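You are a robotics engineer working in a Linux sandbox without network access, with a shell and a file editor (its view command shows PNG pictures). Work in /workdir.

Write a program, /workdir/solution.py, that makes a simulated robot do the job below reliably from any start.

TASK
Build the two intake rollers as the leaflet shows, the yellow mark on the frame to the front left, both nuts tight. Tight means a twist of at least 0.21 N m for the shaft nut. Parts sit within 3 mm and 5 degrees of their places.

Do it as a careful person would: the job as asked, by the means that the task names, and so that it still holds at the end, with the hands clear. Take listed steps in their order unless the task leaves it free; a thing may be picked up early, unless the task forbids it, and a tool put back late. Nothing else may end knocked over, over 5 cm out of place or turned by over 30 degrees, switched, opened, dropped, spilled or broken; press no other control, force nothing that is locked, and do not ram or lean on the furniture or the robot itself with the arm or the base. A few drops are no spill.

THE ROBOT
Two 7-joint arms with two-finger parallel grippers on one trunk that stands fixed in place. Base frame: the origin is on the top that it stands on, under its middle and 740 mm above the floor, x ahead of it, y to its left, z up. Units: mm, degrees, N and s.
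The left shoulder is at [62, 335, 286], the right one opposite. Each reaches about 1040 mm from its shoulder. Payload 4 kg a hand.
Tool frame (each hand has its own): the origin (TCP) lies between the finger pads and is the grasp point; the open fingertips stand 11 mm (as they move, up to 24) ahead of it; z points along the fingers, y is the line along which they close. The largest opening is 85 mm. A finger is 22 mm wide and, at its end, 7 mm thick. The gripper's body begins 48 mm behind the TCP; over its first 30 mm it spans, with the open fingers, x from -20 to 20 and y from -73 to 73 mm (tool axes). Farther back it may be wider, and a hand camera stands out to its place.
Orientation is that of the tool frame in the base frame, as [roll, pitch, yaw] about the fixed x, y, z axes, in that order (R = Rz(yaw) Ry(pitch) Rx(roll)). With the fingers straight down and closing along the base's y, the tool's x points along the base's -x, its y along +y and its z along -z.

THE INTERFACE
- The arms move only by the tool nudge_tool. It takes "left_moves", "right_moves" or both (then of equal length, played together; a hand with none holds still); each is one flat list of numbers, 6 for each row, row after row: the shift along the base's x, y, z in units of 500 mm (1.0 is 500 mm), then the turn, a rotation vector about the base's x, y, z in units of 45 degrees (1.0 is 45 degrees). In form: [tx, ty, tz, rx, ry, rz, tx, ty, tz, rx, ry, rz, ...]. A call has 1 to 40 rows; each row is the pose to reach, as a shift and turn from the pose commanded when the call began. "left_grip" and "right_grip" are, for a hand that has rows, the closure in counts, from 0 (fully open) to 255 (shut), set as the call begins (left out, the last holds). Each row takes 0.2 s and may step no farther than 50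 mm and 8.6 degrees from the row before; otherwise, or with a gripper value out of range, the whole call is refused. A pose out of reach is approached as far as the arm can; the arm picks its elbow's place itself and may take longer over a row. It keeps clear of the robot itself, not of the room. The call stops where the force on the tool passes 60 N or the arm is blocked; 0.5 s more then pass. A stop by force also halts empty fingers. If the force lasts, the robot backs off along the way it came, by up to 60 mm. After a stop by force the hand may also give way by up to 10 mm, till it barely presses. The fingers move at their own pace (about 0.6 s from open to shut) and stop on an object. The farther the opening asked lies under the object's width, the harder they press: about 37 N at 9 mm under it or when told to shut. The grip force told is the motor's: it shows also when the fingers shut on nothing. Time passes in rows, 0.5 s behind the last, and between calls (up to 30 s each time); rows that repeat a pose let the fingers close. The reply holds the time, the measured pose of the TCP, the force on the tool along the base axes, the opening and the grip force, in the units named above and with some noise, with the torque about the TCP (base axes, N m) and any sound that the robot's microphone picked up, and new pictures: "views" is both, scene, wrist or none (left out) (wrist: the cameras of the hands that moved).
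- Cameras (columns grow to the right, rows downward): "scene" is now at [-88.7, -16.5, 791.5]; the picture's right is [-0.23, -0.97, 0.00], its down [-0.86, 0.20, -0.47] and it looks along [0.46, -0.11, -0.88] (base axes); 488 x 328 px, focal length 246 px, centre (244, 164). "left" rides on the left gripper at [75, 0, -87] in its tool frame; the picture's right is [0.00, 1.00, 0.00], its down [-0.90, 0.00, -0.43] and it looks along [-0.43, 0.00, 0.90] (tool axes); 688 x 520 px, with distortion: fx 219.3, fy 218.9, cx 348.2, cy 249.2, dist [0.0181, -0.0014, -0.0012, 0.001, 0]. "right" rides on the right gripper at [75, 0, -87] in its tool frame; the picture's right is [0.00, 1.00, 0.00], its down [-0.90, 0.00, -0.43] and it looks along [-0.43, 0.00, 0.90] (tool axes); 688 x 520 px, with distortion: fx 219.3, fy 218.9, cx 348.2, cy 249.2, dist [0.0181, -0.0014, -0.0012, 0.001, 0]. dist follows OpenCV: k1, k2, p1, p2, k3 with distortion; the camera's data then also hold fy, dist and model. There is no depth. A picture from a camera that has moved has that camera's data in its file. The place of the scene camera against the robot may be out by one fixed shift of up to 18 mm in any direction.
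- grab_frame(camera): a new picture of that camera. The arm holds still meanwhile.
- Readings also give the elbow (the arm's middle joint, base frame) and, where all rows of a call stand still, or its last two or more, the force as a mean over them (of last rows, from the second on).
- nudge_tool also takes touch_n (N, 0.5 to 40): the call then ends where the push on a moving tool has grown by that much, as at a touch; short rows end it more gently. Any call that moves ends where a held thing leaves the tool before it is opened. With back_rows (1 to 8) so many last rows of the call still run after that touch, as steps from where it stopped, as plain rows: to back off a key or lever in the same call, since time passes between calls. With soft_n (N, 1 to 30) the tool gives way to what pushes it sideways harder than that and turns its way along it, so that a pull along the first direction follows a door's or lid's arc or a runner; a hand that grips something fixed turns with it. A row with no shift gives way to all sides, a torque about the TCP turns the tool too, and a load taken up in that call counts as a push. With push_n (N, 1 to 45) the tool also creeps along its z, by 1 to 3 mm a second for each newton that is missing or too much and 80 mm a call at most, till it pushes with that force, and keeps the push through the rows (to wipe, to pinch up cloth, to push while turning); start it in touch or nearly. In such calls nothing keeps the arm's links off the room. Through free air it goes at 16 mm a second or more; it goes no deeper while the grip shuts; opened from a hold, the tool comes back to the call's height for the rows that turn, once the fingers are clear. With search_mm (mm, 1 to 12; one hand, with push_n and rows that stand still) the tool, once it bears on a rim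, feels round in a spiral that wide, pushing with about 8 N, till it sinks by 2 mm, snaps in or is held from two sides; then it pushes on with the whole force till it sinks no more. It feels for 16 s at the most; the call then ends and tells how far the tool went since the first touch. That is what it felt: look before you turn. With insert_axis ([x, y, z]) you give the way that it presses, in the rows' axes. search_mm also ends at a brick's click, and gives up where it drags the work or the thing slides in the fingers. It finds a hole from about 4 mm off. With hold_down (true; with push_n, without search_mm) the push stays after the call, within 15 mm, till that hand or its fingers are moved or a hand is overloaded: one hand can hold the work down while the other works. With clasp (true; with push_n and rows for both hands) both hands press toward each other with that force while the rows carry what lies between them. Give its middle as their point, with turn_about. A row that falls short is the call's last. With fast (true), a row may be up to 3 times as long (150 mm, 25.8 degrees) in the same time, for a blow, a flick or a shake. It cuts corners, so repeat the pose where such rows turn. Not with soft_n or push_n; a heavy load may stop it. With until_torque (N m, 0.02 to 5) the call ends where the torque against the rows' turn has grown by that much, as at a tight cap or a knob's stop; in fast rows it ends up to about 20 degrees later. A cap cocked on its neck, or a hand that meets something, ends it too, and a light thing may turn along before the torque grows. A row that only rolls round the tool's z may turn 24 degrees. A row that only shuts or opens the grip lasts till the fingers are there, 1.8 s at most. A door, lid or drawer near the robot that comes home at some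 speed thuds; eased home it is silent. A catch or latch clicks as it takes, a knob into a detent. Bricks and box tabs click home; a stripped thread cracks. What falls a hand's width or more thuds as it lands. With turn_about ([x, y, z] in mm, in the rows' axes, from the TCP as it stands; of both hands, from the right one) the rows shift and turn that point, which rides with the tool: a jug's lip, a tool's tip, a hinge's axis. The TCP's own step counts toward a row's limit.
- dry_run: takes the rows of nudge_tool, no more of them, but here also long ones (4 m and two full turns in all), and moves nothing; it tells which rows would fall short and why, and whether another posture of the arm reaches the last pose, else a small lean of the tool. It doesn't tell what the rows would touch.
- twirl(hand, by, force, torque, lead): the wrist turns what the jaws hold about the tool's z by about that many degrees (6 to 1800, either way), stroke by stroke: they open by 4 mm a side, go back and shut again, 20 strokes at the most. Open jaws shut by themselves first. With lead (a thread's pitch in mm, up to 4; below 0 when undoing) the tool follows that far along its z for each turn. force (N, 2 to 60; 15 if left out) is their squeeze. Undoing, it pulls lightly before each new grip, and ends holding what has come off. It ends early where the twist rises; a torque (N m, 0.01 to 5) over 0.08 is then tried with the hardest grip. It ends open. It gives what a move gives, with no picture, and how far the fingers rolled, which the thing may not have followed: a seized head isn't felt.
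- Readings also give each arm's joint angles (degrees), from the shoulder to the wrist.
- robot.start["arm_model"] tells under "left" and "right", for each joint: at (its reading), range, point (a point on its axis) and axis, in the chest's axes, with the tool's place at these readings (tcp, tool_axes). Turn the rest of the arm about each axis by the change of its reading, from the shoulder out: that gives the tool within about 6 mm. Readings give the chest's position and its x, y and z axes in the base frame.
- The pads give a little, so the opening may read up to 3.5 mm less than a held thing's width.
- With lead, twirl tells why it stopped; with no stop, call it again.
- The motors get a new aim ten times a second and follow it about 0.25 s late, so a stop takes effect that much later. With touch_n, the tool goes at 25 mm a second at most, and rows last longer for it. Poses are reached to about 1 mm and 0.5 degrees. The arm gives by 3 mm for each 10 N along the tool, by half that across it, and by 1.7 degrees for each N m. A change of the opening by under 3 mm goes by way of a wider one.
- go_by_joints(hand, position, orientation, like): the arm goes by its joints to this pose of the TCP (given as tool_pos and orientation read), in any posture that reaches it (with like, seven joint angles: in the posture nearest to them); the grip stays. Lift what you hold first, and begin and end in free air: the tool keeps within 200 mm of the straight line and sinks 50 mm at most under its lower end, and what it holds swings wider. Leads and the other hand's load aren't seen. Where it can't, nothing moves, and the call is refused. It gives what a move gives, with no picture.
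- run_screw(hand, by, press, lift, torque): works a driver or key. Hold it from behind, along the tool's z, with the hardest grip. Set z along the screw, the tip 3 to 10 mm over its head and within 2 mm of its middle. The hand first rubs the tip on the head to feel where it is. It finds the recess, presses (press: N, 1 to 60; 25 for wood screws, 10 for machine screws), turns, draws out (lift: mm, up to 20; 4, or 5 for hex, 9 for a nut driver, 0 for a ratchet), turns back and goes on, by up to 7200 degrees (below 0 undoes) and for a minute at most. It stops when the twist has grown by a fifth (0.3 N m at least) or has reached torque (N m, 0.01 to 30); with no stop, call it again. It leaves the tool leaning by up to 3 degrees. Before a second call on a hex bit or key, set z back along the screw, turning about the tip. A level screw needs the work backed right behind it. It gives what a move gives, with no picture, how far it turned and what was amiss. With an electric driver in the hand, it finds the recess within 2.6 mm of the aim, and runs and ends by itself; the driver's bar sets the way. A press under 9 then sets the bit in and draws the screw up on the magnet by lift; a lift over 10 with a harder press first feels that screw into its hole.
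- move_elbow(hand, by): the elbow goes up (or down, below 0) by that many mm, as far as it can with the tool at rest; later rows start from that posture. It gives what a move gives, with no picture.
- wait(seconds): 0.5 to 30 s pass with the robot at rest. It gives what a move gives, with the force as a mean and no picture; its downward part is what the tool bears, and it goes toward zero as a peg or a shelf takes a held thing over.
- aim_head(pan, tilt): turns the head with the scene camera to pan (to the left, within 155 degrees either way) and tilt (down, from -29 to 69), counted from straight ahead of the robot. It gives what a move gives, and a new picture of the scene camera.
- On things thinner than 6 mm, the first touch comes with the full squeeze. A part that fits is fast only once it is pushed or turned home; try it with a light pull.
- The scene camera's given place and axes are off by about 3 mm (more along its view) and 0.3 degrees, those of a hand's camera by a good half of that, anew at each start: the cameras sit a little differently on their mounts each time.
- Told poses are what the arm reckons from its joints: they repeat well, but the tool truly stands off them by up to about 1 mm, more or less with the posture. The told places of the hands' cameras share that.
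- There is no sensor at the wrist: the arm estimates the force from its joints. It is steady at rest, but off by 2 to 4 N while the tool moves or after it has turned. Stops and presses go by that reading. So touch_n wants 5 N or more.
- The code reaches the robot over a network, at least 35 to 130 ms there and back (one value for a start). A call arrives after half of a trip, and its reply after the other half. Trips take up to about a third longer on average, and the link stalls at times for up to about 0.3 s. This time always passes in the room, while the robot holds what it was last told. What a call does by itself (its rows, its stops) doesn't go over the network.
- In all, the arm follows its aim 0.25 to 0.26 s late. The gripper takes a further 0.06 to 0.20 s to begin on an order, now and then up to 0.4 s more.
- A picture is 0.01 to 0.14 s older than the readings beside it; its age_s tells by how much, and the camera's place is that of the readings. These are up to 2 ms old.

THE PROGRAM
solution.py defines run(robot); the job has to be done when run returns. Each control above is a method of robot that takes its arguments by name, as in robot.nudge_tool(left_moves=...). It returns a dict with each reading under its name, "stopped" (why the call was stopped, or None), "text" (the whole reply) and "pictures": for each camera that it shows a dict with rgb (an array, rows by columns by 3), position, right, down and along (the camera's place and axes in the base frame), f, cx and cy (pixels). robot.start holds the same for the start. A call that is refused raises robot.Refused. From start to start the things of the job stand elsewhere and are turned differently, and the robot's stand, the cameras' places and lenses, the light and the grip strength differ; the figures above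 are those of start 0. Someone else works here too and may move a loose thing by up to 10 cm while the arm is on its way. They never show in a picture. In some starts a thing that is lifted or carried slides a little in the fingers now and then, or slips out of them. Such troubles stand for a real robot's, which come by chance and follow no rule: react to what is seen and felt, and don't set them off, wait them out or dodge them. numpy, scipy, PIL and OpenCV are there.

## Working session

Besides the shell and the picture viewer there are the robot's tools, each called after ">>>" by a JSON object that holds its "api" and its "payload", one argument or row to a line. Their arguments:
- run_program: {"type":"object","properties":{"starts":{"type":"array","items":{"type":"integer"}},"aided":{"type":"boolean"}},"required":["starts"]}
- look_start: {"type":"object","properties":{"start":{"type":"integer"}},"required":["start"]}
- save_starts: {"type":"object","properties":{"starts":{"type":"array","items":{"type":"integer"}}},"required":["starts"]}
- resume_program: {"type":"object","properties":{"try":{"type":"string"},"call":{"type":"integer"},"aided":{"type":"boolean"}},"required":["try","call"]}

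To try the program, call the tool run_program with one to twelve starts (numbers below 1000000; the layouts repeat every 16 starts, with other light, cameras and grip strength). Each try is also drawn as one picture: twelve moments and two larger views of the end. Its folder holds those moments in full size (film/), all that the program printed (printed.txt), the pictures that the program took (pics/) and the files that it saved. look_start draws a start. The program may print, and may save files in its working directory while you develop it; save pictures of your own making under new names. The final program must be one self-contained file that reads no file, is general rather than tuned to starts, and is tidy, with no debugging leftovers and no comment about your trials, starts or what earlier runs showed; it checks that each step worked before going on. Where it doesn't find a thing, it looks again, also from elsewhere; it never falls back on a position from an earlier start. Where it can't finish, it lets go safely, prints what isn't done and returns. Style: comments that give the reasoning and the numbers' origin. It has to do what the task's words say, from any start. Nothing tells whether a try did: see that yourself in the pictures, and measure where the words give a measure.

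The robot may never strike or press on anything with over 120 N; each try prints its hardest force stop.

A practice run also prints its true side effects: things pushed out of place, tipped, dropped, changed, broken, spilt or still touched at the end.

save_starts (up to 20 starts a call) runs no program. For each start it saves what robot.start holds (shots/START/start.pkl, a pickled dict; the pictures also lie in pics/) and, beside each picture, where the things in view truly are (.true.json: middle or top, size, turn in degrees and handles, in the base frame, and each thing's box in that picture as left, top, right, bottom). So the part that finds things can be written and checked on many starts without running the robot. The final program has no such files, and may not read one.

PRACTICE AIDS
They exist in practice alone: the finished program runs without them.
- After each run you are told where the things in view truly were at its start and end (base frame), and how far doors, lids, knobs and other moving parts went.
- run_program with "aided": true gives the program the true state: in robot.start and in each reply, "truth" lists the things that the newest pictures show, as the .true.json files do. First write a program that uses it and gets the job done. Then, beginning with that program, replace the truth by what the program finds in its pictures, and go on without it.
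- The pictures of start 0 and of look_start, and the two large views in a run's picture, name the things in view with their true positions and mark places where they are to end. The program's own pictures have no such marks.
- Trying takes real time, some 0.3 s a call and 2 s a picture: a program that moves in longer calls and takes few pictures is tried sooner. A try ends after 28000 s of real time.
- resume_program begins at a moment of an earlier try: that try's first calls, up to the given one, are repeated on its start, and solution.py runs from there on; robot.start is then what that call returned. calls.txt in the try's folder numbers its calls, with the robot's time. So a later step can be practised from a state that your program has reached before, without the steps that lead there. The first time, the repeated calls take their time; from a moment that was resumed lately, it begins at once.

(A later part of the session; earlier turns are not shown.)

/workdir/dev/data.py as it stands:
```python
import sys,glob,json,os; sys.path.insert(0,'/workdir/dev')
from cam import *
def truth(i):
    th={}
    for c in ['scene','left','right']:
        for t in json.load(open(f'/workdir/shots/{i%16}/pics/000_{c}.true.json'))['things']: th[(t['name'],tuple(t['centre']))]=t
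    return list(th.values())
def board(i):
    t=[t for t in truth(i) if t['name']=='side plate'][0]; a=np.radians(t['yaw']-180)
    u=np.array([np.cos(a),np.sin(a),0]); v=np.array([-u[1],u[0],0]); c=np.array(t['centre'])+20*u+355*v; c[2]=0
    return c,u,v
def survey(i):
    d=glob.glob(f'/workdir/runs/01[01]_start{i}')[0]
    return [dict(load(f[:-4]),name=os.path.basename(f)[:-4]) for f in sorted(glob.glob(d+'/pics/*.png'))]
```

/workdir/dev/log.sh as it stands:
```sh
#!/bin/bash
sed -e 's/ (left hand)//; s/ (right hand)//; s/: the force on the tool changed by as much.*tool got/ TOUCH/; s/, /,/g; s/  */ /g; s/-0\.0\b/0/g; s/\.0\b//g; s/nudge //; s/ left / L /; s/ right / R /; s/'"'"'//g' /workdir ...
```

View /workdir/runs/021_start28/film.png

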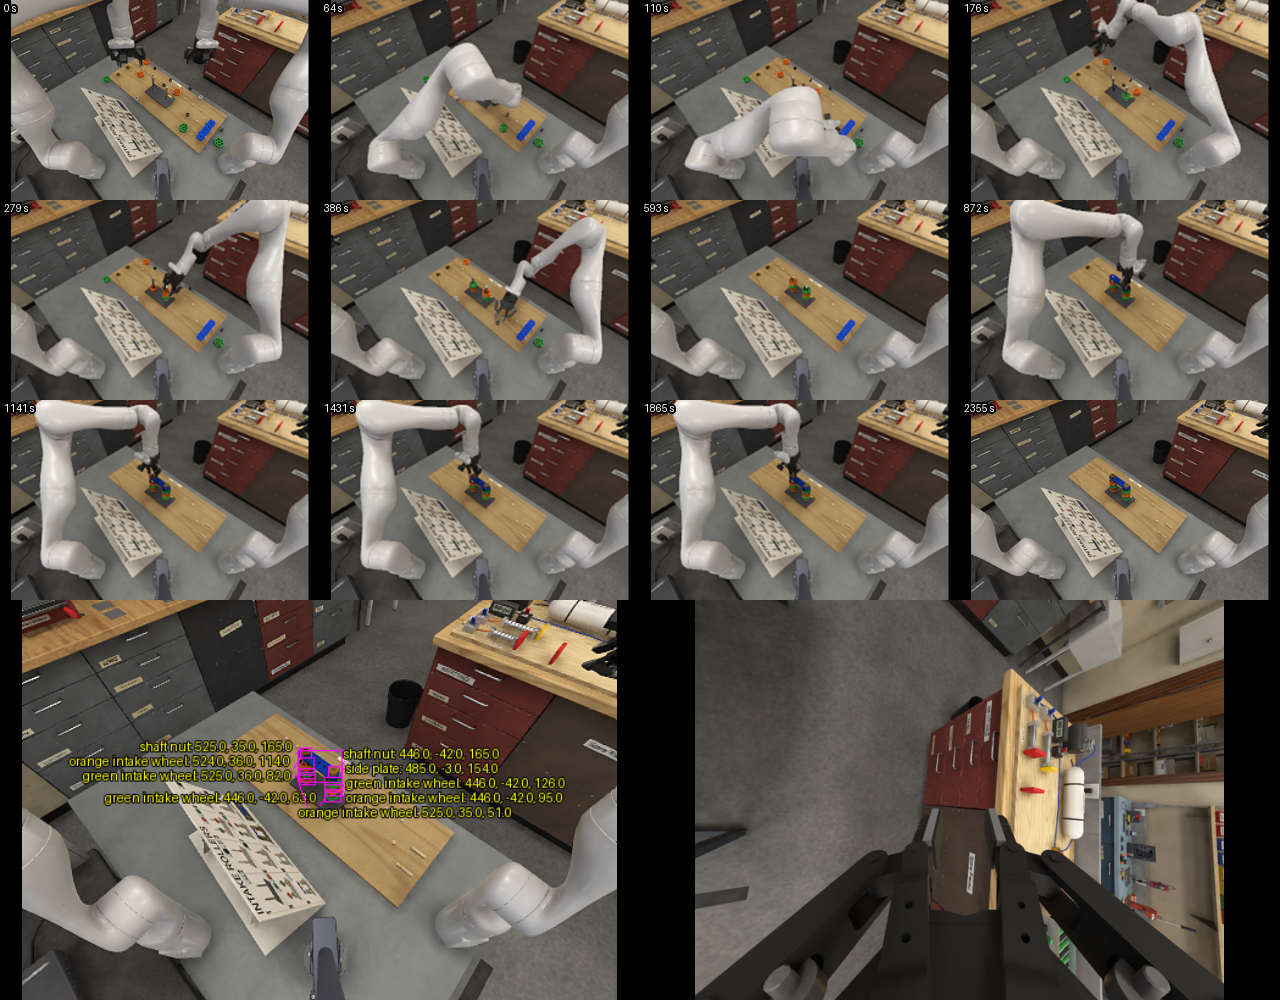

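View /workdir/dev/a.png

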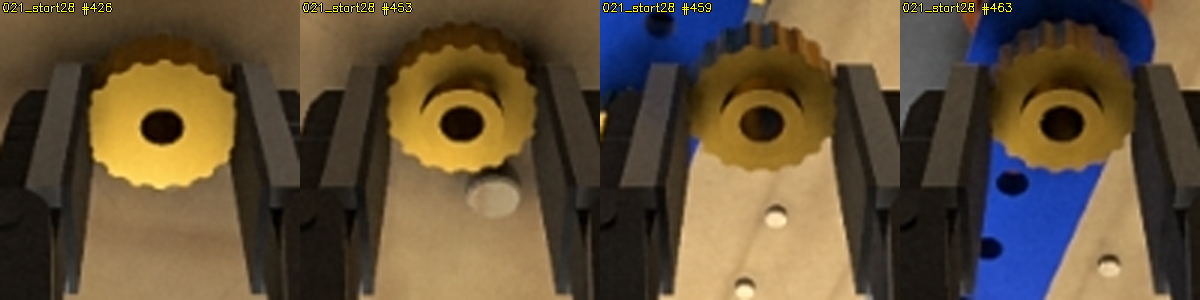

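```bash
cd /workdir; for s in 17 28 29 31 36; do echo == $s; bash dev/log.sh 021_start$s | grep -v "^board\|pic\|shares" | grep -B1 -A6 "TROUBLE.*slipped" | grep -v "^travel" | cut -c1-210 | sed 's/F \[[^]]*\]//; s/; the commanded.*//' | head -26; done; cd dev; python3 - <<'E'
from lib import *
from collections import Counter
print(Counter((t['name'],int(round(abs(t['tilt'])/90))) for i in range(16) for t in data.truth(i)))
E
```

```text
== 17
#285 t490 L 14 [0 0.6 -60.3 0.1 0.1 0.1] {touch_n: 8} -> [508.4 296.4 86.5]  op 12.10 stopped in row 4: the held thing left the tool
== TROUBLE long the part slipped out of the fingers
#286 t493 L 9 [0 0 141.5 0 0 0] -> [508.6 295.7 228.6]  op 12.10
#287 t494 go_by L -> [528.1 328.2 188.3]  op 12.10 [0.1 0.4 0.5 -0.3 -0.3 -0.1 0.4]
#288 t496 go_by L -> [556.6 366.6 228.5]  op 12.10 [-0.3 -0.1 0.1 0 -0.1 0 0.2]
#289 t497 L 2 [-0.3 -0.3 -11.9 0.1 0 -0.1] {left_grip: 0} -> [555.9 365.7 215.8]  op 85.10
found ((nut [406.6 448 19] 0.00 1.13 0.92) (long [497.6 236.2 22.6] 90.00 49.38 0.90))
== 28
#85 t154 R 9 [-0.8 -0.7 189.2 0.2 -0.1 -0.2] -> [674.5 125.5 169.6]  op 41.20 stopped in row 7: the held thing L the tool
== TROUBLE orange the part slipped out of the fingers
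#86 t155 R 4 [0 0 58.4 0 0 0] -> [674.1 125.4 227.9]  op 41.20
#87 t157 R 5 [-30.1 -91.2 0.1 -22.4 4.8 -11.8] -> [644.3 33.8 228.8]  op 41.20
#88 t158 R 2 [-0.3 0.4 -12.2 -0.1 -0.2 -0.1] {right_grip: 0} -> [643.6 35 215.8]  op 85.20
found ((orange [806.3 88.7 21.5] 0.00 54.98 1.14) (orange [676.3 130 21.5] 0.00 23.31 1.03) (nut [752.8 228.5 19] 0.00 59.96 0.93) (short [572.2 -35.4 18.3] 0.00 0.43 1.01) (short [738.6 23.8 18.4] 0.00 59.70 0
--
#299 t520 go_by L -> [589.7 11.2 214.1]  op 11.20 [17 -17.7 -6.5 25.2 4.8 -40.5 -19.3] heard: thud stopped: the held thing left the tool
== TROUBLE short the part slipped out of the fingers
#300 t521 L 2 [0 0 13.9 0 0 0] -> [587.5 8.2 227.5]  op 11.20
#301 t523 L 6 [14.9 88.7 0.5 29.7 1.1 -15.3] -> [603.6 97 229]  op 11.20
#302 t525 L 2 [-1.2 -0.1 -12.4 0.1 0 -0.2] {left_grip: 0} -> [601.6 96.8 216.1]  op 85.20
found ((short [648 88.3 22.6] 90.00 8.77 0.86) (long [459.3 147.9 24.7] 0.00 0.20 0.96))
#304 t527 L 2 [0 0 11.9 0 0 0] -> [601.2 96.7 227.9]  op 85.20
--
#429 t901 L 3 [0 0 76.9 0 0 0] -> [752.5 229.8 176.4]  op 19.20 heard: thud
== TROUBLE nut the part slipped out of the fingers
#430 t901 L 4 [0 0 51.6 0 0 0] -> [752.8 229.7 180.1]  op 19.20 stopped in row 2: the held thing left the tool
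#431 t902 L 4 [60 0 0 0 0 0] -> [761.8 229.6 177.3]  op 19.20 left hand out of reach,approached as far as the arm can: row 1 (row 1: joint 4 at its end (1 is at the shoulder); short by 10 mm and
== TROUBLE nut the arm fell short of a pose
#432 t904 L 4 [0 0 50.7 0 0 0] -> [760.6 230.1 187.2]  op 19.20 left hand out of reach,approached as far as the arm can: row 1 (row 1: joint 4 at its end (1 is at the shoulder); short by 7 mm and 
#433 t904 L 4 [60 0 0 0 0 0] -> [761.9 230.1 187.9]  op 19.20 left hand out of reach,approached as far as the arm can: row 1 (row 1: joint 4 at its end (1 is at the shoulder); short by 19 mm an
== TROUBLE nut the arm fell short of a pose
== 29
#184 t338 go_by L -> [519.2 105.8 227.6]  op 11.20 [-6.6 0 1.6 -0.2 0.6 -2.7 3] heard: thud stopped: the held thing left the tool
== TROUBLE short the part slipped out of the fingers
#185 t341 go_by L -> [546.4 653.3 418.4]  op 11.20 [2.3 0 3.3 -0.3 -0.9 -1 0.8]
#186 t345 go_by R -> [567.3 13.3 227.6]  op 33.20 [-1 0 -2.5 0 1.8 -0.4 -1.1]
#187 t347 R 2 [0.2 -0.7 -11 0.1 0 0.2] {right_grip: 0} -> [567.9 11.8 217.2]  op 85.00
found ((short [687.9 123.1 6.3] 0.00 0.06 0.99) (short [531.5 274.4 18.4] 0.00 0.10 0.94) (long [590.4 290.8 24.7] 0.00 58.77 0.90))
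#189 t350 R 2 [0 0 10.8 0 0 0] -> [567.9 11.8 227.7]  op 85.00
--
#240 t440 R 9 [0.2 0.4 195.2 0 -0.3 0] -> [500.7 -332.7 227.8]  op 40.20 heard: thud
== TROUBLE green the part slipped out of the fingers
#241 t442 go_by R -> [501.8 -329.5 227.1]  op 41.60 [13.1 -9 29.6 12.8 -1.5 14.2 20.8] stopped: the held thing L the tool
== TROUBLE green the arm was stopped: stopped: the held thing L the tool
#242 t445 go_by R -> [701.4 -412.3 341.7]  op 41.30 [0.1 0.1 0.4 0.1 0.4 0.6 -0.2]
#243 t450 go_by R -> [434.5 -406.9 228.5]  op 41.30 [1.9 -0.1 2.9 0.2 -1.1 0.2 1.6]
--
#406 t735 R 9 [0.2 0 186.3 0 0.2 0.5] -> [498 -263.5 217.6]  op 28.30 stopped in row 9: the held thing L the tool
== TROUBLE plate the part slipped out of the fingers
#407 t736 R 2 [0 0 10.4 0 0 0] -> [497.3 -263.5 227.3]  op 28.30
#408 t740 go_by R -> [431.9 -338.5 228.3]  op 28.30 [1.8 0 2.2 -0.1 -0.1 0.3 0.3]
#409 t742 R 2 [-0.6 0.7 -11.7 0.1 -0.1 0.2] {right_grip: 0} -> [430.9 -338 216.6]  op 85.00
found ((plate [498.2 -270.5 26] 0.00 29.22 0.97))
== 31
#261 t455 L 9 [0.2 0 187.3 0 0 -0.2] -> [492.4 -202.8 227.7]  op 11.60 heard: thud stopped in row 9: the held thing left the tool
== TROUBLE short the part slipped out of the fingers
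#262 t458 go_by L -> [700.3 239 329]  op 11.60 [1.8 0.1 3.7 -0.2 -2.4 -1.2 1.4]
#263 t460 go_by L -> [533.3 660.6 406.3]  op 11.60 [2.9 0 4.1 -0.2 -1.4 -1.1 1]
#264 t464 R 12 [-27.3 390 -146.5 9.5 22.9 41] -> [458.2 -304.2 227.9]  op 33.20
#265 t466 R 2 [0.2 0.9 -11.3 0.2 0 0] {right_grip: 0} -> [457.8 -303.5 216.6]  op 85.20
found ((plate [495.3 -265.5 26] 0.00 29.79 1.08) (short [480.9 -225.2 18.4] 0.00 0.00 0.79) (long [485.9 -357.5 12.7] 0.00 0.03 0.94))
== 36
#63 t120 L 9 [-0.3 0 189.3 -0.1 -0.1 -0.4] -> [324.2 -327.1 210]  op 44.30 stopped in row 9: the held thing left the tool
== TROUBLE green the part slipped out of the fingers
#64 t121 L 2 [0 0 18 0 0 0] -> [324.3 -326.7 223.9]  op 41.00
#65 t123 L 5 [-63.4 71.2 4.1 15.7 17.4 -11.9] -> [260.2 -255 228.5]  op 41.00
#66 t124 L 2 [0.7 -0.5 -11.9 -0.1 -0.1 0.1] {left_grip: 0} -> [261.4 -256 216.6]  op 85.30
found ((green [326.7 -328.4 21.5] 0.00 45.14 1.04) (orange [429.3 -295.3 21.5] 0.00 47.69 1.10) (plate [232.1 -252.9 26] 0.00 44.85 1.11) (short [140.1 -253.4 10.6] 90.00 18.21 0.95) (short [279.7 -231.3 18.3] 
--
#77 t142 L 9 [0.2 -0.2 190 0.1 0 0.5] -> [322.9 -325.5 228.1]  op 39.20 heard: thud
== TROUBLE green the part slipped out of the fingers
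#78 t143 L 5 [-63 71.5 -0.1 15.6 17.3 -11.8] -> [313.1 -313.1 229.3]  op 41.00 stopped in row 3: the held thing left the tool
== TROUBLE green the arm was stopped: stopped in row 3: the held thing L the tool
#79 t147 go_by L -> [296.2 -233.4 227.9]  op 41.00 [-0.9 0.1 -1.3 -0.1 1 0.1 -0.5]
#80 t148 L 2 [-0.3 0.1 -11.3 0 0.1 0] {left_grip: 0} -> [295.2 -232.7 217.4]  op 85.00
Counter({('short spacer', 0): 86, ('green intake wheel', 0): 48, ('orange intake wheel', 0): 48, ('long spacer', 0): 30, ('shaft nut', 0): 17, ('side plate', 0): 16, ('short spacer', 1): 7, ('long spacer', 1): 2, ('short spacer', 2): 2})
```

```bash
cd /workdir; sed -n 150,328p src/e_bench.py
```

```text
            total += weight * (cv2.filter2D(like, -1, disc(radius)) - cv2.filter2D(like, -1, disc(2 * radius))) / 0.75
            weights = weights + weight
        score = total / weights
        peaks = (score == ndimage.maximum_filter(score, int(RADIUS.get(kind, 90.0) / cell) + 4)) & (score > 0.06) & wanted
        spots[kind] = sorted(zip(score[peaks], points[peaks] + 10 * UP), key=lambda spot: -spot[0])
    return spots


def ground_colour(kind, rgb, seen):
    """A map in 3 mm cells with the spacers rubbed out: by a median for dark ones, by an opening for light ones."""
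    if kind not in ('short', 'long'):
        return None
    nearest = ndimage.distance_transform_edt(~seen, return_distances=False, return_indices=True)
    halved = np.clip(rgb[tuple(nearest)] / 2, 1, 255).astype(np.uint8)
    if kind == 'short':
        return cv2.medianBlur(halved, 23) * 2.0
    return cv2.morphologyEx(cv2.medianBlur(halved, 13), cv2.MORPH_OPEN, np.ones((9, 9))) * 2.0


def resting(bench, kind, place, rotation):
    """Pose of a part at a place, lowered onto what is under it. A leaning part has its foot on the lower surface."""
    where = pose(place, rotation)
    corners = SHAPES[kind].corners(where)
    flat = abs(wrap(tilt_of(where), 90)) < 1
    floor = bench.support(place) if flat else bench.support(corners[corners[:, 2].argmin()], -3.0)
    return shifted(where, UP * (floor - corners[:, 2].min()))


def best_shifts(views, shape, guesses, span):
    """The guesses, each shifted level by up to span to where it matches the edges best, best first."""
    shifts = lattice(np.arange(-span, span + 0.1, 1.2), np.arange(-span, span + 0.1, 1.2), [0])
    found = []
    for where in guesses:
        score = sum(edge_match(view, where, shape.outline(view, where)[::2], shifts) for view in views)
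        found.append((score.max(), shifted(where, shifts[score.argmax()])))
    return [where for _, where in sorted(found, key=lambda item: -item[0])]


def nearest_views(views, place, count):
    """The nearest views that show a place whole, unless they are much farther off than the first. They are all of one
    camera, since the two disagree by a few mm."""
    rim = place + circle(14, 0, 8)[:, :3]
    costs = [np.linalg.norm(view.position - place) / (view.sees(rim).mean() + 0.01) ** 2 for view in views]
    near = [views[i] for i in np.argsort(costs) if costs[i] < 1.6 * min(costs)]
    return [view for view in near if view.camera == near[0].camera][:count]


class Patch:
    """A round cut-out of a picture about a place, to tell which pose of a ring explains it best."""

    def __init__(self, view, bench, kind, place):
        self.kind, self.eye = kind, view.position
        size = np.hypot(RADIUS[kind], HEIGHT[kind] / 2) + 6
        across = unit(np.cross(place - self.eye, view.axes[1]))
        a, b = np.meshgrid(*[np.linspace(-size, size, 56)] * 2)
        points = place + a[..., None] * across + b[..., None] * unit(np.cross(place - self.eye, across))
        self.rays = unit(points - self.eye)
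        self.used = (np.hypot(a, b) < size) & view.sees(points)
        self.shown = self.used[np.hypot(a, b) < size - 5].mean()
        self.colours = np.sqrt(view.colours(points)[self.used])
        self.blur = 0.9 * np.linalg.norm(place - self.eye) / view.focal[0] / (2 * size / 55)     # 0.9 px, in cells
        self.floor = self.level(float(bench.support(place)))
        # The flat things behind it. Their edges come as several bands, for walls, shade and the error of their place.
        self.grounds = [np.ones(a.shape)]
        for base, half, middle, heights in ((bench.board, TABLE_HALF, TABLE, (0,)),
                                            (bench.board, BOARD_HALF, 0, (BOARD_TOP, 0)),
                                            (bench.board, LABEL_HALF, LABEL, (BOARD_TOP,)),
                                            (bench.frame, FRAME_HALF, 0, (FRAME_TOP, 20, BOARD_TOP))):
            beyond = [(np.abs(apply(inverse(base), self.level(z))[..., :2] - middle) - half).max(-1) for z in heights]
            bands = [beyond[0] < -1.2, np.min(beyond, 0) < -1.2, np.min(beyond, 0) < 1.2]
            self.grounds += [band for band in bands if 0 < band.mean() < 1]
        self.variance = self.unexplained(self.grounds)

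    def level(self, z):
        return self.eye + self.rays * ((z - self.eye[2]) / np.minimum(self.rays[..., 2:], -0.1))

    def unexplained(self, layers):
        """What is left of the patch when each layer is given the colour that suits it best."""
        blurred = cv2.GaussianBlur(np.dstack(layers).astype(np.float32), (0, 0), self.blur)
        basis = np.atleast_3d(blurred)[self.used].astype(float)
        tones = np.linalg.solve(basis.T @ basis + 0.1 * np.eye(len(layers)), basis.T @ self.colours)
        return ((basis @ tones - self.colours) ** 2).sum() + 0.03 * self.colours.size + 1e-6

    def explained(self, where):
        """Share of the patch's variance that goes when a ring (face, wall, bore and shade) is drawn at a pose."""
        eye, rays = apply(inverse(where), self.eye), self.rays @ where[:3, :3]
        radius, bore, half = RADIUS[self.kind], BORE[self.kind], HEIGHT[self.kind] / 2
        steep = np.where(np.abs(rays[..., 2]) < 1e-6, 1e-6, rays[..., 2])
        enter, leave = np.sort([(side - eye[2]) / steep for side in (-half, half)], 0)
        first, last = (np.linalg.norm(eye[:2] + t[..., None] * rays[..., :2], axis=-1) for t in (enter, leave))
        a, b = (rays[..., :2] ** 2).sum(-1) + 1e-9, rays[..., :2] @ eye[:2]
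        root = b * b - a * (eye[:2] @ eye[:2] - radius ** 2)
        meet = (-b - np.sqrt(np.maximum(root, 0))) / a
        wall = (root > 0) & (meet > enter) & (meet < leave)
        upward = (eye[:2] + meet[..., None] * rays[..., :2]) @ where[2, :2] / radius
        hole = first < bore
        through = hole & (last < bore)
        outside = ~wall & (first >= radius)
        shade = np.exp(-(np.linalg.norm(self.floor[..., :2] - where[:2, 3], axis=-1) / (1.4 * radius)) ** 2)
        layers = [(first < radius) & ~hole, wall, wall * upward, hole & ~through, through, outside * shade]
        share = 1 - self.unexplained(layers + [outside * ground for ground in self.grounds]) / self.variance
        # The dark bore of a white spacer would fit as a black one, were it not for its light face.
        lit = (layers[0] * abs(where[2, 2]) + np.maximum(layers[2], 0))[self.used] ** 4 + 1e-9
        red, _, blue = (np.average(self.colours, 0, lit) / np.average(self.colours, 0, outside[self.used] + 1e-9)) ** 2
        return self.shown * share * {'short': ramp(red, 1.25, 1.0), 'long': ramp(blue, 0.9, 1.15)}.get(self.kind, 1.0)


def leans_on_something(bench, kind, where):
    """Whether a tilted ring meets the board's edge or a fixture as high up as their tops are, 9 mm at least."""
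    half = HEIGHT[kind] / 2
    rings = [(r, -np.sign(where[2, 2]) * half) for r in (0.2, 0.4, 0.6, 0.8)] + [(1, z) for z in (-half, 0, half)]
    skin = apply(where, np.vstack([circle(RADIUS[kind] * r, z, 24)[:, :3] for r, z in rings]))
    foot = skin[skin[:, 2].argmin()]
    raised = skin[(skin[:, 2] > foot[2] + 8) & ((skin - where[:3, 3])[:, :2] @ (foot - where[:3, 3])[:2] < 0)]
    board = box_distance(apply(inverse(bench.board), raised), BOARD_HALF, BOARD_TOP)
    steep = 2 * RADIUS[kind] * np.sqrt(1 - where[2, 2] ** 2) > 8
    return steep and len(raised) > 0 and abs(min(board.min(), bench.fixture_distance(raised).min())) < 3


def locate_ring(views, bench, kind, place):
    """Pose of a round part near a place: upright, lying on its side, or leaning on something next to it."""
    shape, views = SHAPES[kind], nearest_views(views, place, 2)
    spins = [np.eye(3)]
    if kind in WHEELS:
        spins = [rot_z(yaw) @ rot_y(flip) for yaw in range(0, 60, 6) for flip in (0, 180)]
    upright = best_shifts(views, shape, [resting(bench, kind, place, spin) for spin in spins], 9)[0]

    def tipped(angles, headings):
        rotations = [turn(rot_z(heading)[:, 1] * angle) @ upright[:3, :3] for angle in angles for heading in headings]
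        return best_shifts(views, shape, [resting(bench, kind, place, rotation) for rotation in rotations], 6)

    def settled(where, freedom):
        for reach in (2, 2, 1.5, 1.5):
            where, share = fit_outline(views, resting(bench, kind, where[:3, 3], where[:3, :3]), shape.outline, freedom, (reach,))
        return where, share

    fits = [settled(where, FLAT) for where in [upright] + tipped([90], range(0, 180, 15))[:3]]
    for where in tipped([15, 30] if kind in WHEELS else [25, 45, 65], range(0, 360, 30))[:4]:
        where, share = settled(where, (1, 1, 0, 1, 1, 1))
        if abs(wrap(tilt_of(where), 90)) > 8:
            fits.append((where, share))
    # A wheel has edges enough to be judged by them; a plain ring has not.
    patches = [] if kind in WHEELS else [Patch(view, bench, kind, place) for view in views]
    parts = []
    for where, share in fits:
        score = share + COLOURED
        if patches:
            score = np.cbrt(max(np.mean([patch.explained(where) for patch in patches]), 0) ** 2 * share)
        if abs(wrap(tilt_of(where), 90)) > 8:       # more freedom always fits a little better
            score -= 0.02 if leans_on_something(bench, kind, where) else 0.15
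        parts.append(Part(kind, where, score))
    return max(parts, key=lambda part: part.score)


def locate_plate(views, bench, place):
    """Pose of the plate: on its rails, flat on something else, or with one side on a rail or peg."""
    shape, views = SHAPES['plate'], nearest_views(views, place, 3)
    xs, ys = place[:2, None] + np.arange(-130, 130, 3.0)
    fits = []
    for floor in (RAIL_TOP, float(bench.support(place))):
        z = floor + HEIGHT['plate'] / 2
        blue = mean_over(views, lattice(xs, ys, [z]), lambda rgb: likeness('plate', rgb, None) - 0.5)
        guess = shifted(best_rectangle(blue, xs, ys, PLATE_HALF, 15, np.arange(-90, 90, 3)), UP * z)
        fits.append(fit_outline(views, best_shifts(views, shape, [guess], 7)[0], shape.outline, FLAT, (3, 2, 1.5, 1.5)))
    rails = apply(bench.board, np.c_[RAILS, [RAIL_TOP] * 2])
    if Part('plate', fits[0][0]).distance(rails).max() < 1:
        return Part('plate', fits[0][0], fits[0][1] + COLOURED)
    for guess, _ in fits[:2]:
        where, share = fit_outline(views, guess, shape.outline, FREE, (5, 4, 3, 2, 1.5, 1.5))
        fits.append((resting(bench, 'plate', where[:3, 3], where[:3, :3]), share - 0.1))
    where, share = max(fits, key=lambda fit: fit[1])
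    return Part('plate', where, share + COLOURED)


def locate(views, bench, kind, place):
    return locate_plate(views, bench, place) if kind == 'plate' else locate_ring(views, bench, kind, place)


def find_parts(views, bench, middle=TABLE, half=TABLE_HALF, known=(), expected=()):
```

```bash
cd /workdir && wc src/*.py && cat src/a_geom.py src/b_view.py
```

```text
   129    693   5029 src/a_geom.py
   202   1356  10028 src/b_view.py
   140   1004   7878 src/c_fixed.py
    87    613   4809 src/d_shape.py
   412   2987  23106 src/e_bench.py
   219   1347  10687 src/f_arm.py
   291   2258  17463 src/g_plan.py
   512   3102  27983 src/h_build.py
  1992  13360 106983 total
"""Build the two intake rollers of the leaflet.

The hands survey the table and a small model of it is kept (board, frame, leaflet, loose parts). Each ring is then
taken with the tool leaning so that the hand camera looks straight down its bore, measured in the fingers, set on its
shaft and led down it. Rings that lie, lean or sit in a tight corner are first stood upright on the board. The side
plate and the two nuts follow. Lengths are in mm, angles in degrees, everything in the base frame unless said.
"""
from functools import cached_property
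from itertools import product

import cv2
import numpy as np
from scipy import ndimage
from scipy.spatial.transform import Rotation

# ---------------------------------------------------------------------------------------------------------------------
# The kit, as measured in close pictures. Board and frame axes: x to their front (label, yellow mark), y along them.
# ---------------------------------------------------------------------------------------------------------------------

# Leaflet steps 2 to 8, from the bottom: (shaft at the yellow mark, other shaft). Step 9 is the plate, 10 the nuts.
STEPS = [('long', 'short'), ('green', 'orange'), ('short', 'short'), ('orange', 'green'),
         ('short', 'short'), ('green', 'orange'), ('short', 'long')]
JOBS = [(kind, shaft) for kinds in STEPS for shaft, kind in enumerate(kinds)] + [('plate', 0), ('nut', 0), ('nut', 1)]
KIT = {'green': 3, 'orange': 3, 'plate': 1, 'nut': 2, 'short': 6, 'long': 2}
NAMES = {'green': 'green wheel', 'orange': 'orange wheel', 'plate': 'side plate', 'nut': 'shaft nut',
         'short': 'short spacer', 'long': 'long spacer'}
SHAFT_NAMES = ('the shaft at the yellow mark', 'the other shaft')
WHEELS = ('green', 'orange')
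RADIUS = {'green': 25.2, 'orange': 25.2, 'short': 10.6, 'long': 10.6, 'nut': 14.3}
HEIGHT = {'green': 19.05, 'orange': 19.05, 'short': 12.7, 'long': 25.4, 'nut': 14.0, 'plate': 8.0}
BORE = {'short': 7.45, 'long': 7.45, 'nut': 4.0, 'plate': 4.25}
PLATE_HALF = (19.0, 75.0)
PLATE_HOLES = (-55.0, -22.0, 0.0, 22.0, 55.0)

TABLE, TABLE_HALF = (-209.0, 0.0), (396.0, 595.0)
BOARD_HALF, BOARD_TOP = (150.0, 398.0), 12.0
PEGS = [(75, s * y) for s in (-1, 1) for y in (140, 200, 260)] + [(-5, -285), (-5, 285), (-90, 350), (-15, 350)]
PEG_RADIUS, PEG_TOP = 6.0, 21.0
RAILS, RAIL_HALF, RAIL_TOP = [(-53, -355), (13, -355)], (4.0, 24.0), 22.0
LABEL, LABEL_HALF = (138.0, 0.0), (8.0, 55.0)

FRAME_HALF, FRAME_TOP, SEAT_Z = (46.2, 93.0), 28.0, 29.0
MARK, MARK_HALF = (38.0, -55.0), (6.0, 15.0)
SHAFT_Y = (-55.0, 55.0)             # the corners of both hexagons point along the frame
LEDGE_Z, HEX_TOP = 147.0, 151.0      # foot and head of the hexagon's chamfer; a ring that is off catches at the foot
TIP_Z, TIP_RADII = 170.0, (3.0, 3.2, 3.5, 3.8)       # a stud's end, from its flat out to the foot of its chamfer
PITCH = 1.25            # of the M8 studs; a nut drops 4 mm onto one, and is tight some 2200 degrees later

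# The leaflet's sheet leans back at 60 degrees; x is the way it faces, from the middle of its stand.
SHEET_HALF, SHEET_FOOT, SHEET_HEAD, SHEET_TOP = 210.0, 99.0, -52.0, 266.0
STAND_HALF = (100.0, 210.0)

UP = np.array([0.0, 0.0, 1.0])


class Trouble(Exception):
    """A step did not work out; the caller may try it another way."""


# ---------------------------------------------------------------------------------------------------------------------
# Poses (4 x 4 matrices)
# ---------------------------------------------------------------------------------------------------------------------

def turn(vector):
    return Rotation.from_rotvec(np.asarray(vector, float), degrees=True).as_matrix()


def turn_vector(matrix):
    return Rotation.from_matrix(matrix).as_rotvec(degrees=True)


def rot_z(angle):
    c, s = np.cos(np.radians(angle)), np.sin(np.radians(angle))
    return np.array([[c, -s, 0], [s, c, 0], [0, 0, 1]])


def rot_y(angle):
    c, s = np.cos(np.radians(angle)), np.sin(np.radians(angle))
    return np.array([[c, 0, s], [0, 1, 0], [-s, 0, c]])


def pose(position=(0, 0, 0), rotation=None):
    out = np.eye(4)
    out[:3, 3] = position
    if rotation is not None:
        out[:3, :3] = rotation
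    return out


def inverse(p):
    return pose(-p[:3, :3].T @ p[:3, 3], p[:3, :3].T)


def apply(p, points):
    return np.asarray(points, float) @ p[:3, :3].T + p[:3, 3]


def shifted(p, by):
    return pose(p[:3, 3] + by, p[:3, :3])


def yaw_of(p):
    return np.degrees(np.arctan2(p[1, 0], p[0, 0]))


def angle_between(a, b):
    return np.degrees(np.arccos(np.clip(a @ b, -1, 1)))


def tilt_of(p):
    return angle_between(p[:3, 2], UP)


def wrap(angle, period=360.0):
    return (angle + period / 2) % period - period / 2


def unit(v):
    return v / (np.linalg.norm(v, axis=-1, keepdims=True) + 1e-12)


def ramp(value, zero, one):
    return np.clip((value - zero) / (one - zero), 0, 1)


def lattice(xs, ys, zs):
    return np.stack(np.meshgrid(xs, ys, zs, indexing='ij'), -1).reshape(-1, 3).astype(float)


# ---------------------------------------------------------------------------------------------------------------------
# Pictures, and fitting outlines to them
# ---------------------------------------------------------------------------------------------------------------------

WOOD = np.array([200.0, 160.0, 100.0])      # pictures are scaled so that the board has this colour


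def sample(image, pixels, interpolation=cv2.INTER_LINEAR):
    """Values of an image at fractional pixels of any array shape."""
    flat = np.clip(pixels.reshape(-1, 2), -1e4, 1e4).astype(np.float32)
    count = len(flat)
    flat = np.resize(flat, (count // 256 + 1, 256, 2))      # remap wants a map with short sides
    values = cv2.remap(image, flat, None, interpolation, borderMode=cv2.BORDER_REPLICATE)
    return values.reshape((-1,) + image.shape[2:])[:count].reshape(pixels.shape[:-1] + image.shape[2:])


class View:
    """One picture with its camera. offset corrects the camera's told place, in the camera's own axes."""

    def __init__(self, picture, offset=(0, 0, 0), opening=None, camera=None):
        self.rgb = np.asarray(picture['rgb'], np.float32)
        self.axes = unit(np.array([picture['right'], picture['down'], picture['along']], float))
        self.position = np.asarray(picture['position'], float) + np.asarray(offset, float) @ self.axes
        self.focal = np.array([picture['f'], picture.get('fy', picture['f'])], float)
        # The told centre counts from the picture's corner, array indices from the first pixel's middle.
        self.centre = np.array([picture['cx'], picture['cy']], float) - 0.5
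        self.dist = np.array(picture.get('dist', np.zeros(5)), float)
        self.camera, self.opening = camera, opening         # its name, and the opening of the fingers in the picture
        self.gain = np.ones(3, np.float32)
        self.covered = np.zeros(self.rgb.shape[:2], np.uint8)

    def slopes(self, points):
        local = (np.asarray(points, float) - self.position) @ self.axes.T
        return np.clip(local[..., :2] / np.maximum(local[..., 2:], 1e-3), -2.2, 2.2)

    def project(self, points):
        xy = self.slopes(points)
        x, y = xy[..., 0], xy[..., 1]
        k1, k2, p1, p2, k3 = self.dist
        r2 = x * x + y * y
        scale = 1 + r2 * (k1 + r2 * (k2 + r2 * k3))
        bent = np.stack([x * scale + 2 * p1 * x * y + p2 * (r2 + 2 * x * x),
                         y * scale + p1 * (r2 + 2 * y * y) + 2 * p2 * x * y], -1)
        return bent * self.focal + self.centre

    def cover(self, points):
        """Leave out what a convex thing with these points hides."""
        ahead = points[(points - self.position) @ self.axes[2] > 5]
        if len(ahead) > 2:
            cv2.fillConvexPoly(self.covered, cv2.convexHull(np.round(self.project(ahead)).astype(np.int32)), 1)

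    def sees(self, points):
        """In the picture, not covered, and not behind this camera's own gripper (outlined in ray slopes)."""
        pixels = self.project(points)
        seen = ((pixels > 3) & (pixels < np.array(self.rgb.shape[1::-1]) - 4)).all(-1)
        seen &= sample(self.covered, pixels, cv2.INTER_NEAREST) == 0
        if self.opening is not None:
            xy = self.slopes(points)
            side, down = np.abs(xy[..., 0]), xy[..., 1]
            tip = 0.07 + 0.07 * (self.opening / 85) ** 2
            gap = self.opening / 250 - 0.02
            arms = (side > gap) & (side < gap + 0.14 + 1.5 * (down - tip)) & (down > tip)
            seen &= ~arms & (down < np.where(side > gap, 0.40, 0.58))
        return seen

    def colours(self, points):
        return sample(self.rgb, self.project(points)) * self.gain

    @cached_property
    def edges(self):
        """Direction of the colour gradient as a doubled angle, so of either sign; of length near 1 on a clear edge."""
        gx, gy = (cv2.Sobel(self.rgb, -1, *order, scale=1 / 8) for order in ((1, 0), (0, 1)))
        xx, xy, yy = (gx * gx).mean(-1), (gx * gy).mean(-1), (gy * gy).mean(-1)
        return np.dstack([xx - yy, 2 * xy]) / (cv2.dilate(xx + yy, np.ones((3, 3))) + 30)[..., None]


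def tints(rgb):
    """log(R/G) and log(G/B): they don't change with exposure, and a colour cast only shifts them."""
    logs = np.log(rgb + 5)
    return logs[..., 0] - logs[..., 1], logs[..., 1] - logs[..., 2]


def mean_over(views, points, measure, prior=0.3):
    """Mean of a colour measure over the views that see each point, drawn to zero where few do."""
    total, count = 0.0, prior
    for view in views:
        seen = view.sees(points)
        total, count = total + seen * measure(view.colours(points)), count + seen
    return total / count


def polygon(corners, z=0.0, step=2.0, closed=True):
    """Outline samples as rows of (point, direction), left out at the corners, where edges blur into each other."""
    corners = np.array(corners, float)
    if corners.shape[1] == 2:
        corners = np.c_[corners, np.full(len(corners), z)]
    rows = []
    for a, b in zip(corners, np.roll(corners, -1, 0) if closed else corners[1:]):
        count = max(1, int(np.linalg.norm(b - a) / step) - 1)
        rows += [np.r_[a + (b - a) * (i + 1) / (count + 1), unit(b - a)] for i in range(count)]
    return np.array(rows)


def rectangle(half, z, step, middle=(0, 0)):
    return polygon(np.array([(1, 1), (-1, 1), (-1, -1), (1, -1)]) * half + middle, z, step)


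def circle(radius, z, count, middle=(0, 0)):
    angle = np.arange(count) * 2 * np.pi / count
    c, s = np.cos(angle), np.sin(angle)
    return np.c_[radius * c + middle[0], radius * s + middle[1], np.full(count, z), -s, c, np.zeros(count)]


def in_picture(view, where, outline):
    """Pixels of an outline at a pose, and the unit normals there."""
    pixels = view.project(apply(where, outline[:, :3]))
    along = unit(view.project(apply(where, outline[:, :3] + 0.2 * outline[:, 3:6])) - pixels)
    return pixels, np.c_[-along[:, 1], along[:, 0]]


def edge_match(view, where, outline, shifts):
    """How well an outline lies on edges (-1 to 1), for each of some small shifts of its pose."""
    if len(outline) < 6:
        return np.zeros(len(shifts))
    _, normals = in_picture(view, where, outline)
    doubled = np.c_[normals[:, 0] ** 2 - normals[:, 1] ** 2, 2 * normals[:, 0] * normals[:, 1]]
    pixels = view.project(apply(where, outline[:, :3]) + shifts[:, None])
    return (sample(view.edges, pixels) * doubled).sum(-1).mean(-1)


def edge_offsets(view, pixels, normals, reach, tint=None):
    """For each pixel, how far along its normal the best edge lies, and its contrast in grey levels a pixel.

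    tint (weights of R, G, B) asks for edges where that mix falls outward; without it any change of colour counts.
    """
    steps = np.arange(-reach - 1, reach + 1.01, 0.5)
    profile = sample(view.rgb, pixels[:, None] + steps[:, None] * normals[:, None], cv2.INTER_CUBIC)
    change = (profile[:, :-2] - profile[:, 2:]) * view.gain
    strength = np.sqrt((change ** 2).mean(-1)) if tint is None else np.maximum(change @ tint, 0)
    steps = steps[2:-2]
    before, here, after = strength[:, :-2], strength[:, 1:-1], strength[:, 2:]
    peaks = np.where((here >= before) & (here >= after), here, 0)
    # Beyond a clear contrast, nearness decides between edges.
    best = np.argmax(peaks / (peaks + 12) * np.exp(-0.5 * (steps / reach) ** 2), 1)
    rows = np.arange(len(best))
    a, b, c = before[rows, best], here[rows, best], after[rows, best]
    between = np.clip(0.25 * (c - a) / np.maximum(2 * b - a - c, 1e-3), -0.25, 0.25)
    return steps[best] + between, peaks[rows, best]


FLAT = (1, 1, 0, 0, 0, 1)       # freedoms of a fit: shifts along and turns about its three axes
SLIDE = (1, 1, 0, 0, 0, 0)
SHIFT = (1, 1, 1, 0, 0, 0)
LEVEL = (1, 1, 1, 0, 0, 1)
FREE = (1, 1, 1, 1, 1, 1)


def nudged(where, step):
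    return pose(where[:3, 3] + step[:3], turn(step[3:]) @ where[:3, :3])


def fit_outline(views, where, outline_for, freedom, reaches, tint=None, axes=np.eye(3)):
    """Move a pose till its outline lies on the pictures' edges (robust Gauss-Newton, one round for each reach in px).

    outline_for(view, pose) gives the visible outline in the thing's own axes. Returns the pose and the share of the
    outline that has an edge right on it.
    """
    free = np.flatnonzero(freedom)
    share = 0.0
    for reach in reaches:
        slopes, offsets, contrasts = [], [], []
        for view in views:
            outline = outline_for(view, where)
            if len(outline) < 6:
                continue
            pixels, normals = in_picture(view, where, outline)
            offset, contrast = edge_offsets(view, pixels, normals, reach, tint)
            points = apply(where, outline[:, :3])
            arms = np.radians(points - where[:3, 3])
            motions = np.stack([0 * arms + axes[:, i] if i < 3 else np.cross(axes[:, i - 3], arms) for i in free])
            slopes.append(((view.project(points + 0.1 * motions) - pixels) * normals).sum(-1).T / 0.1)
            offsets.append(offset)
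            contrasts.append(contrast)
        if not slopes:
            return where, 0.0
        slope, offset, contrast = np.vstack(slopes), np.concatenate(offsets), np.concatenate(contrasts)
        trust = ramp(contrast, 2.5, 9.0)        # grain alone gives about 2.5
        step = np.zeros(6)
        for scale in (reach, reach / 2, max(0.4, reach / 4)):
            weight = trust / (1 + ((offset - slope @ step[free]) / scale) ** 2) ** 2
            normal = slope.T @ (slope * weight[:, None]) + 0.02 * np.eye(len(free))
            step[free] = np.linalg.solve(normal, slope.T @ (weight * offset))
        where = nudged(where, np.r_[axes @ step[:3], axes @ step[3:]])
        share = float(np.mean(trust * np.exp(-0.5 * ((offset - slope @ step[free]) / 0.6) ** 2)))
    return where, share


def unhidden(outline):
    """outline_for of a fixed outline that only the gripper may hide."""
    return lambda view, where: outline[view.sees(apply(where, outline[:, :3]))]
```

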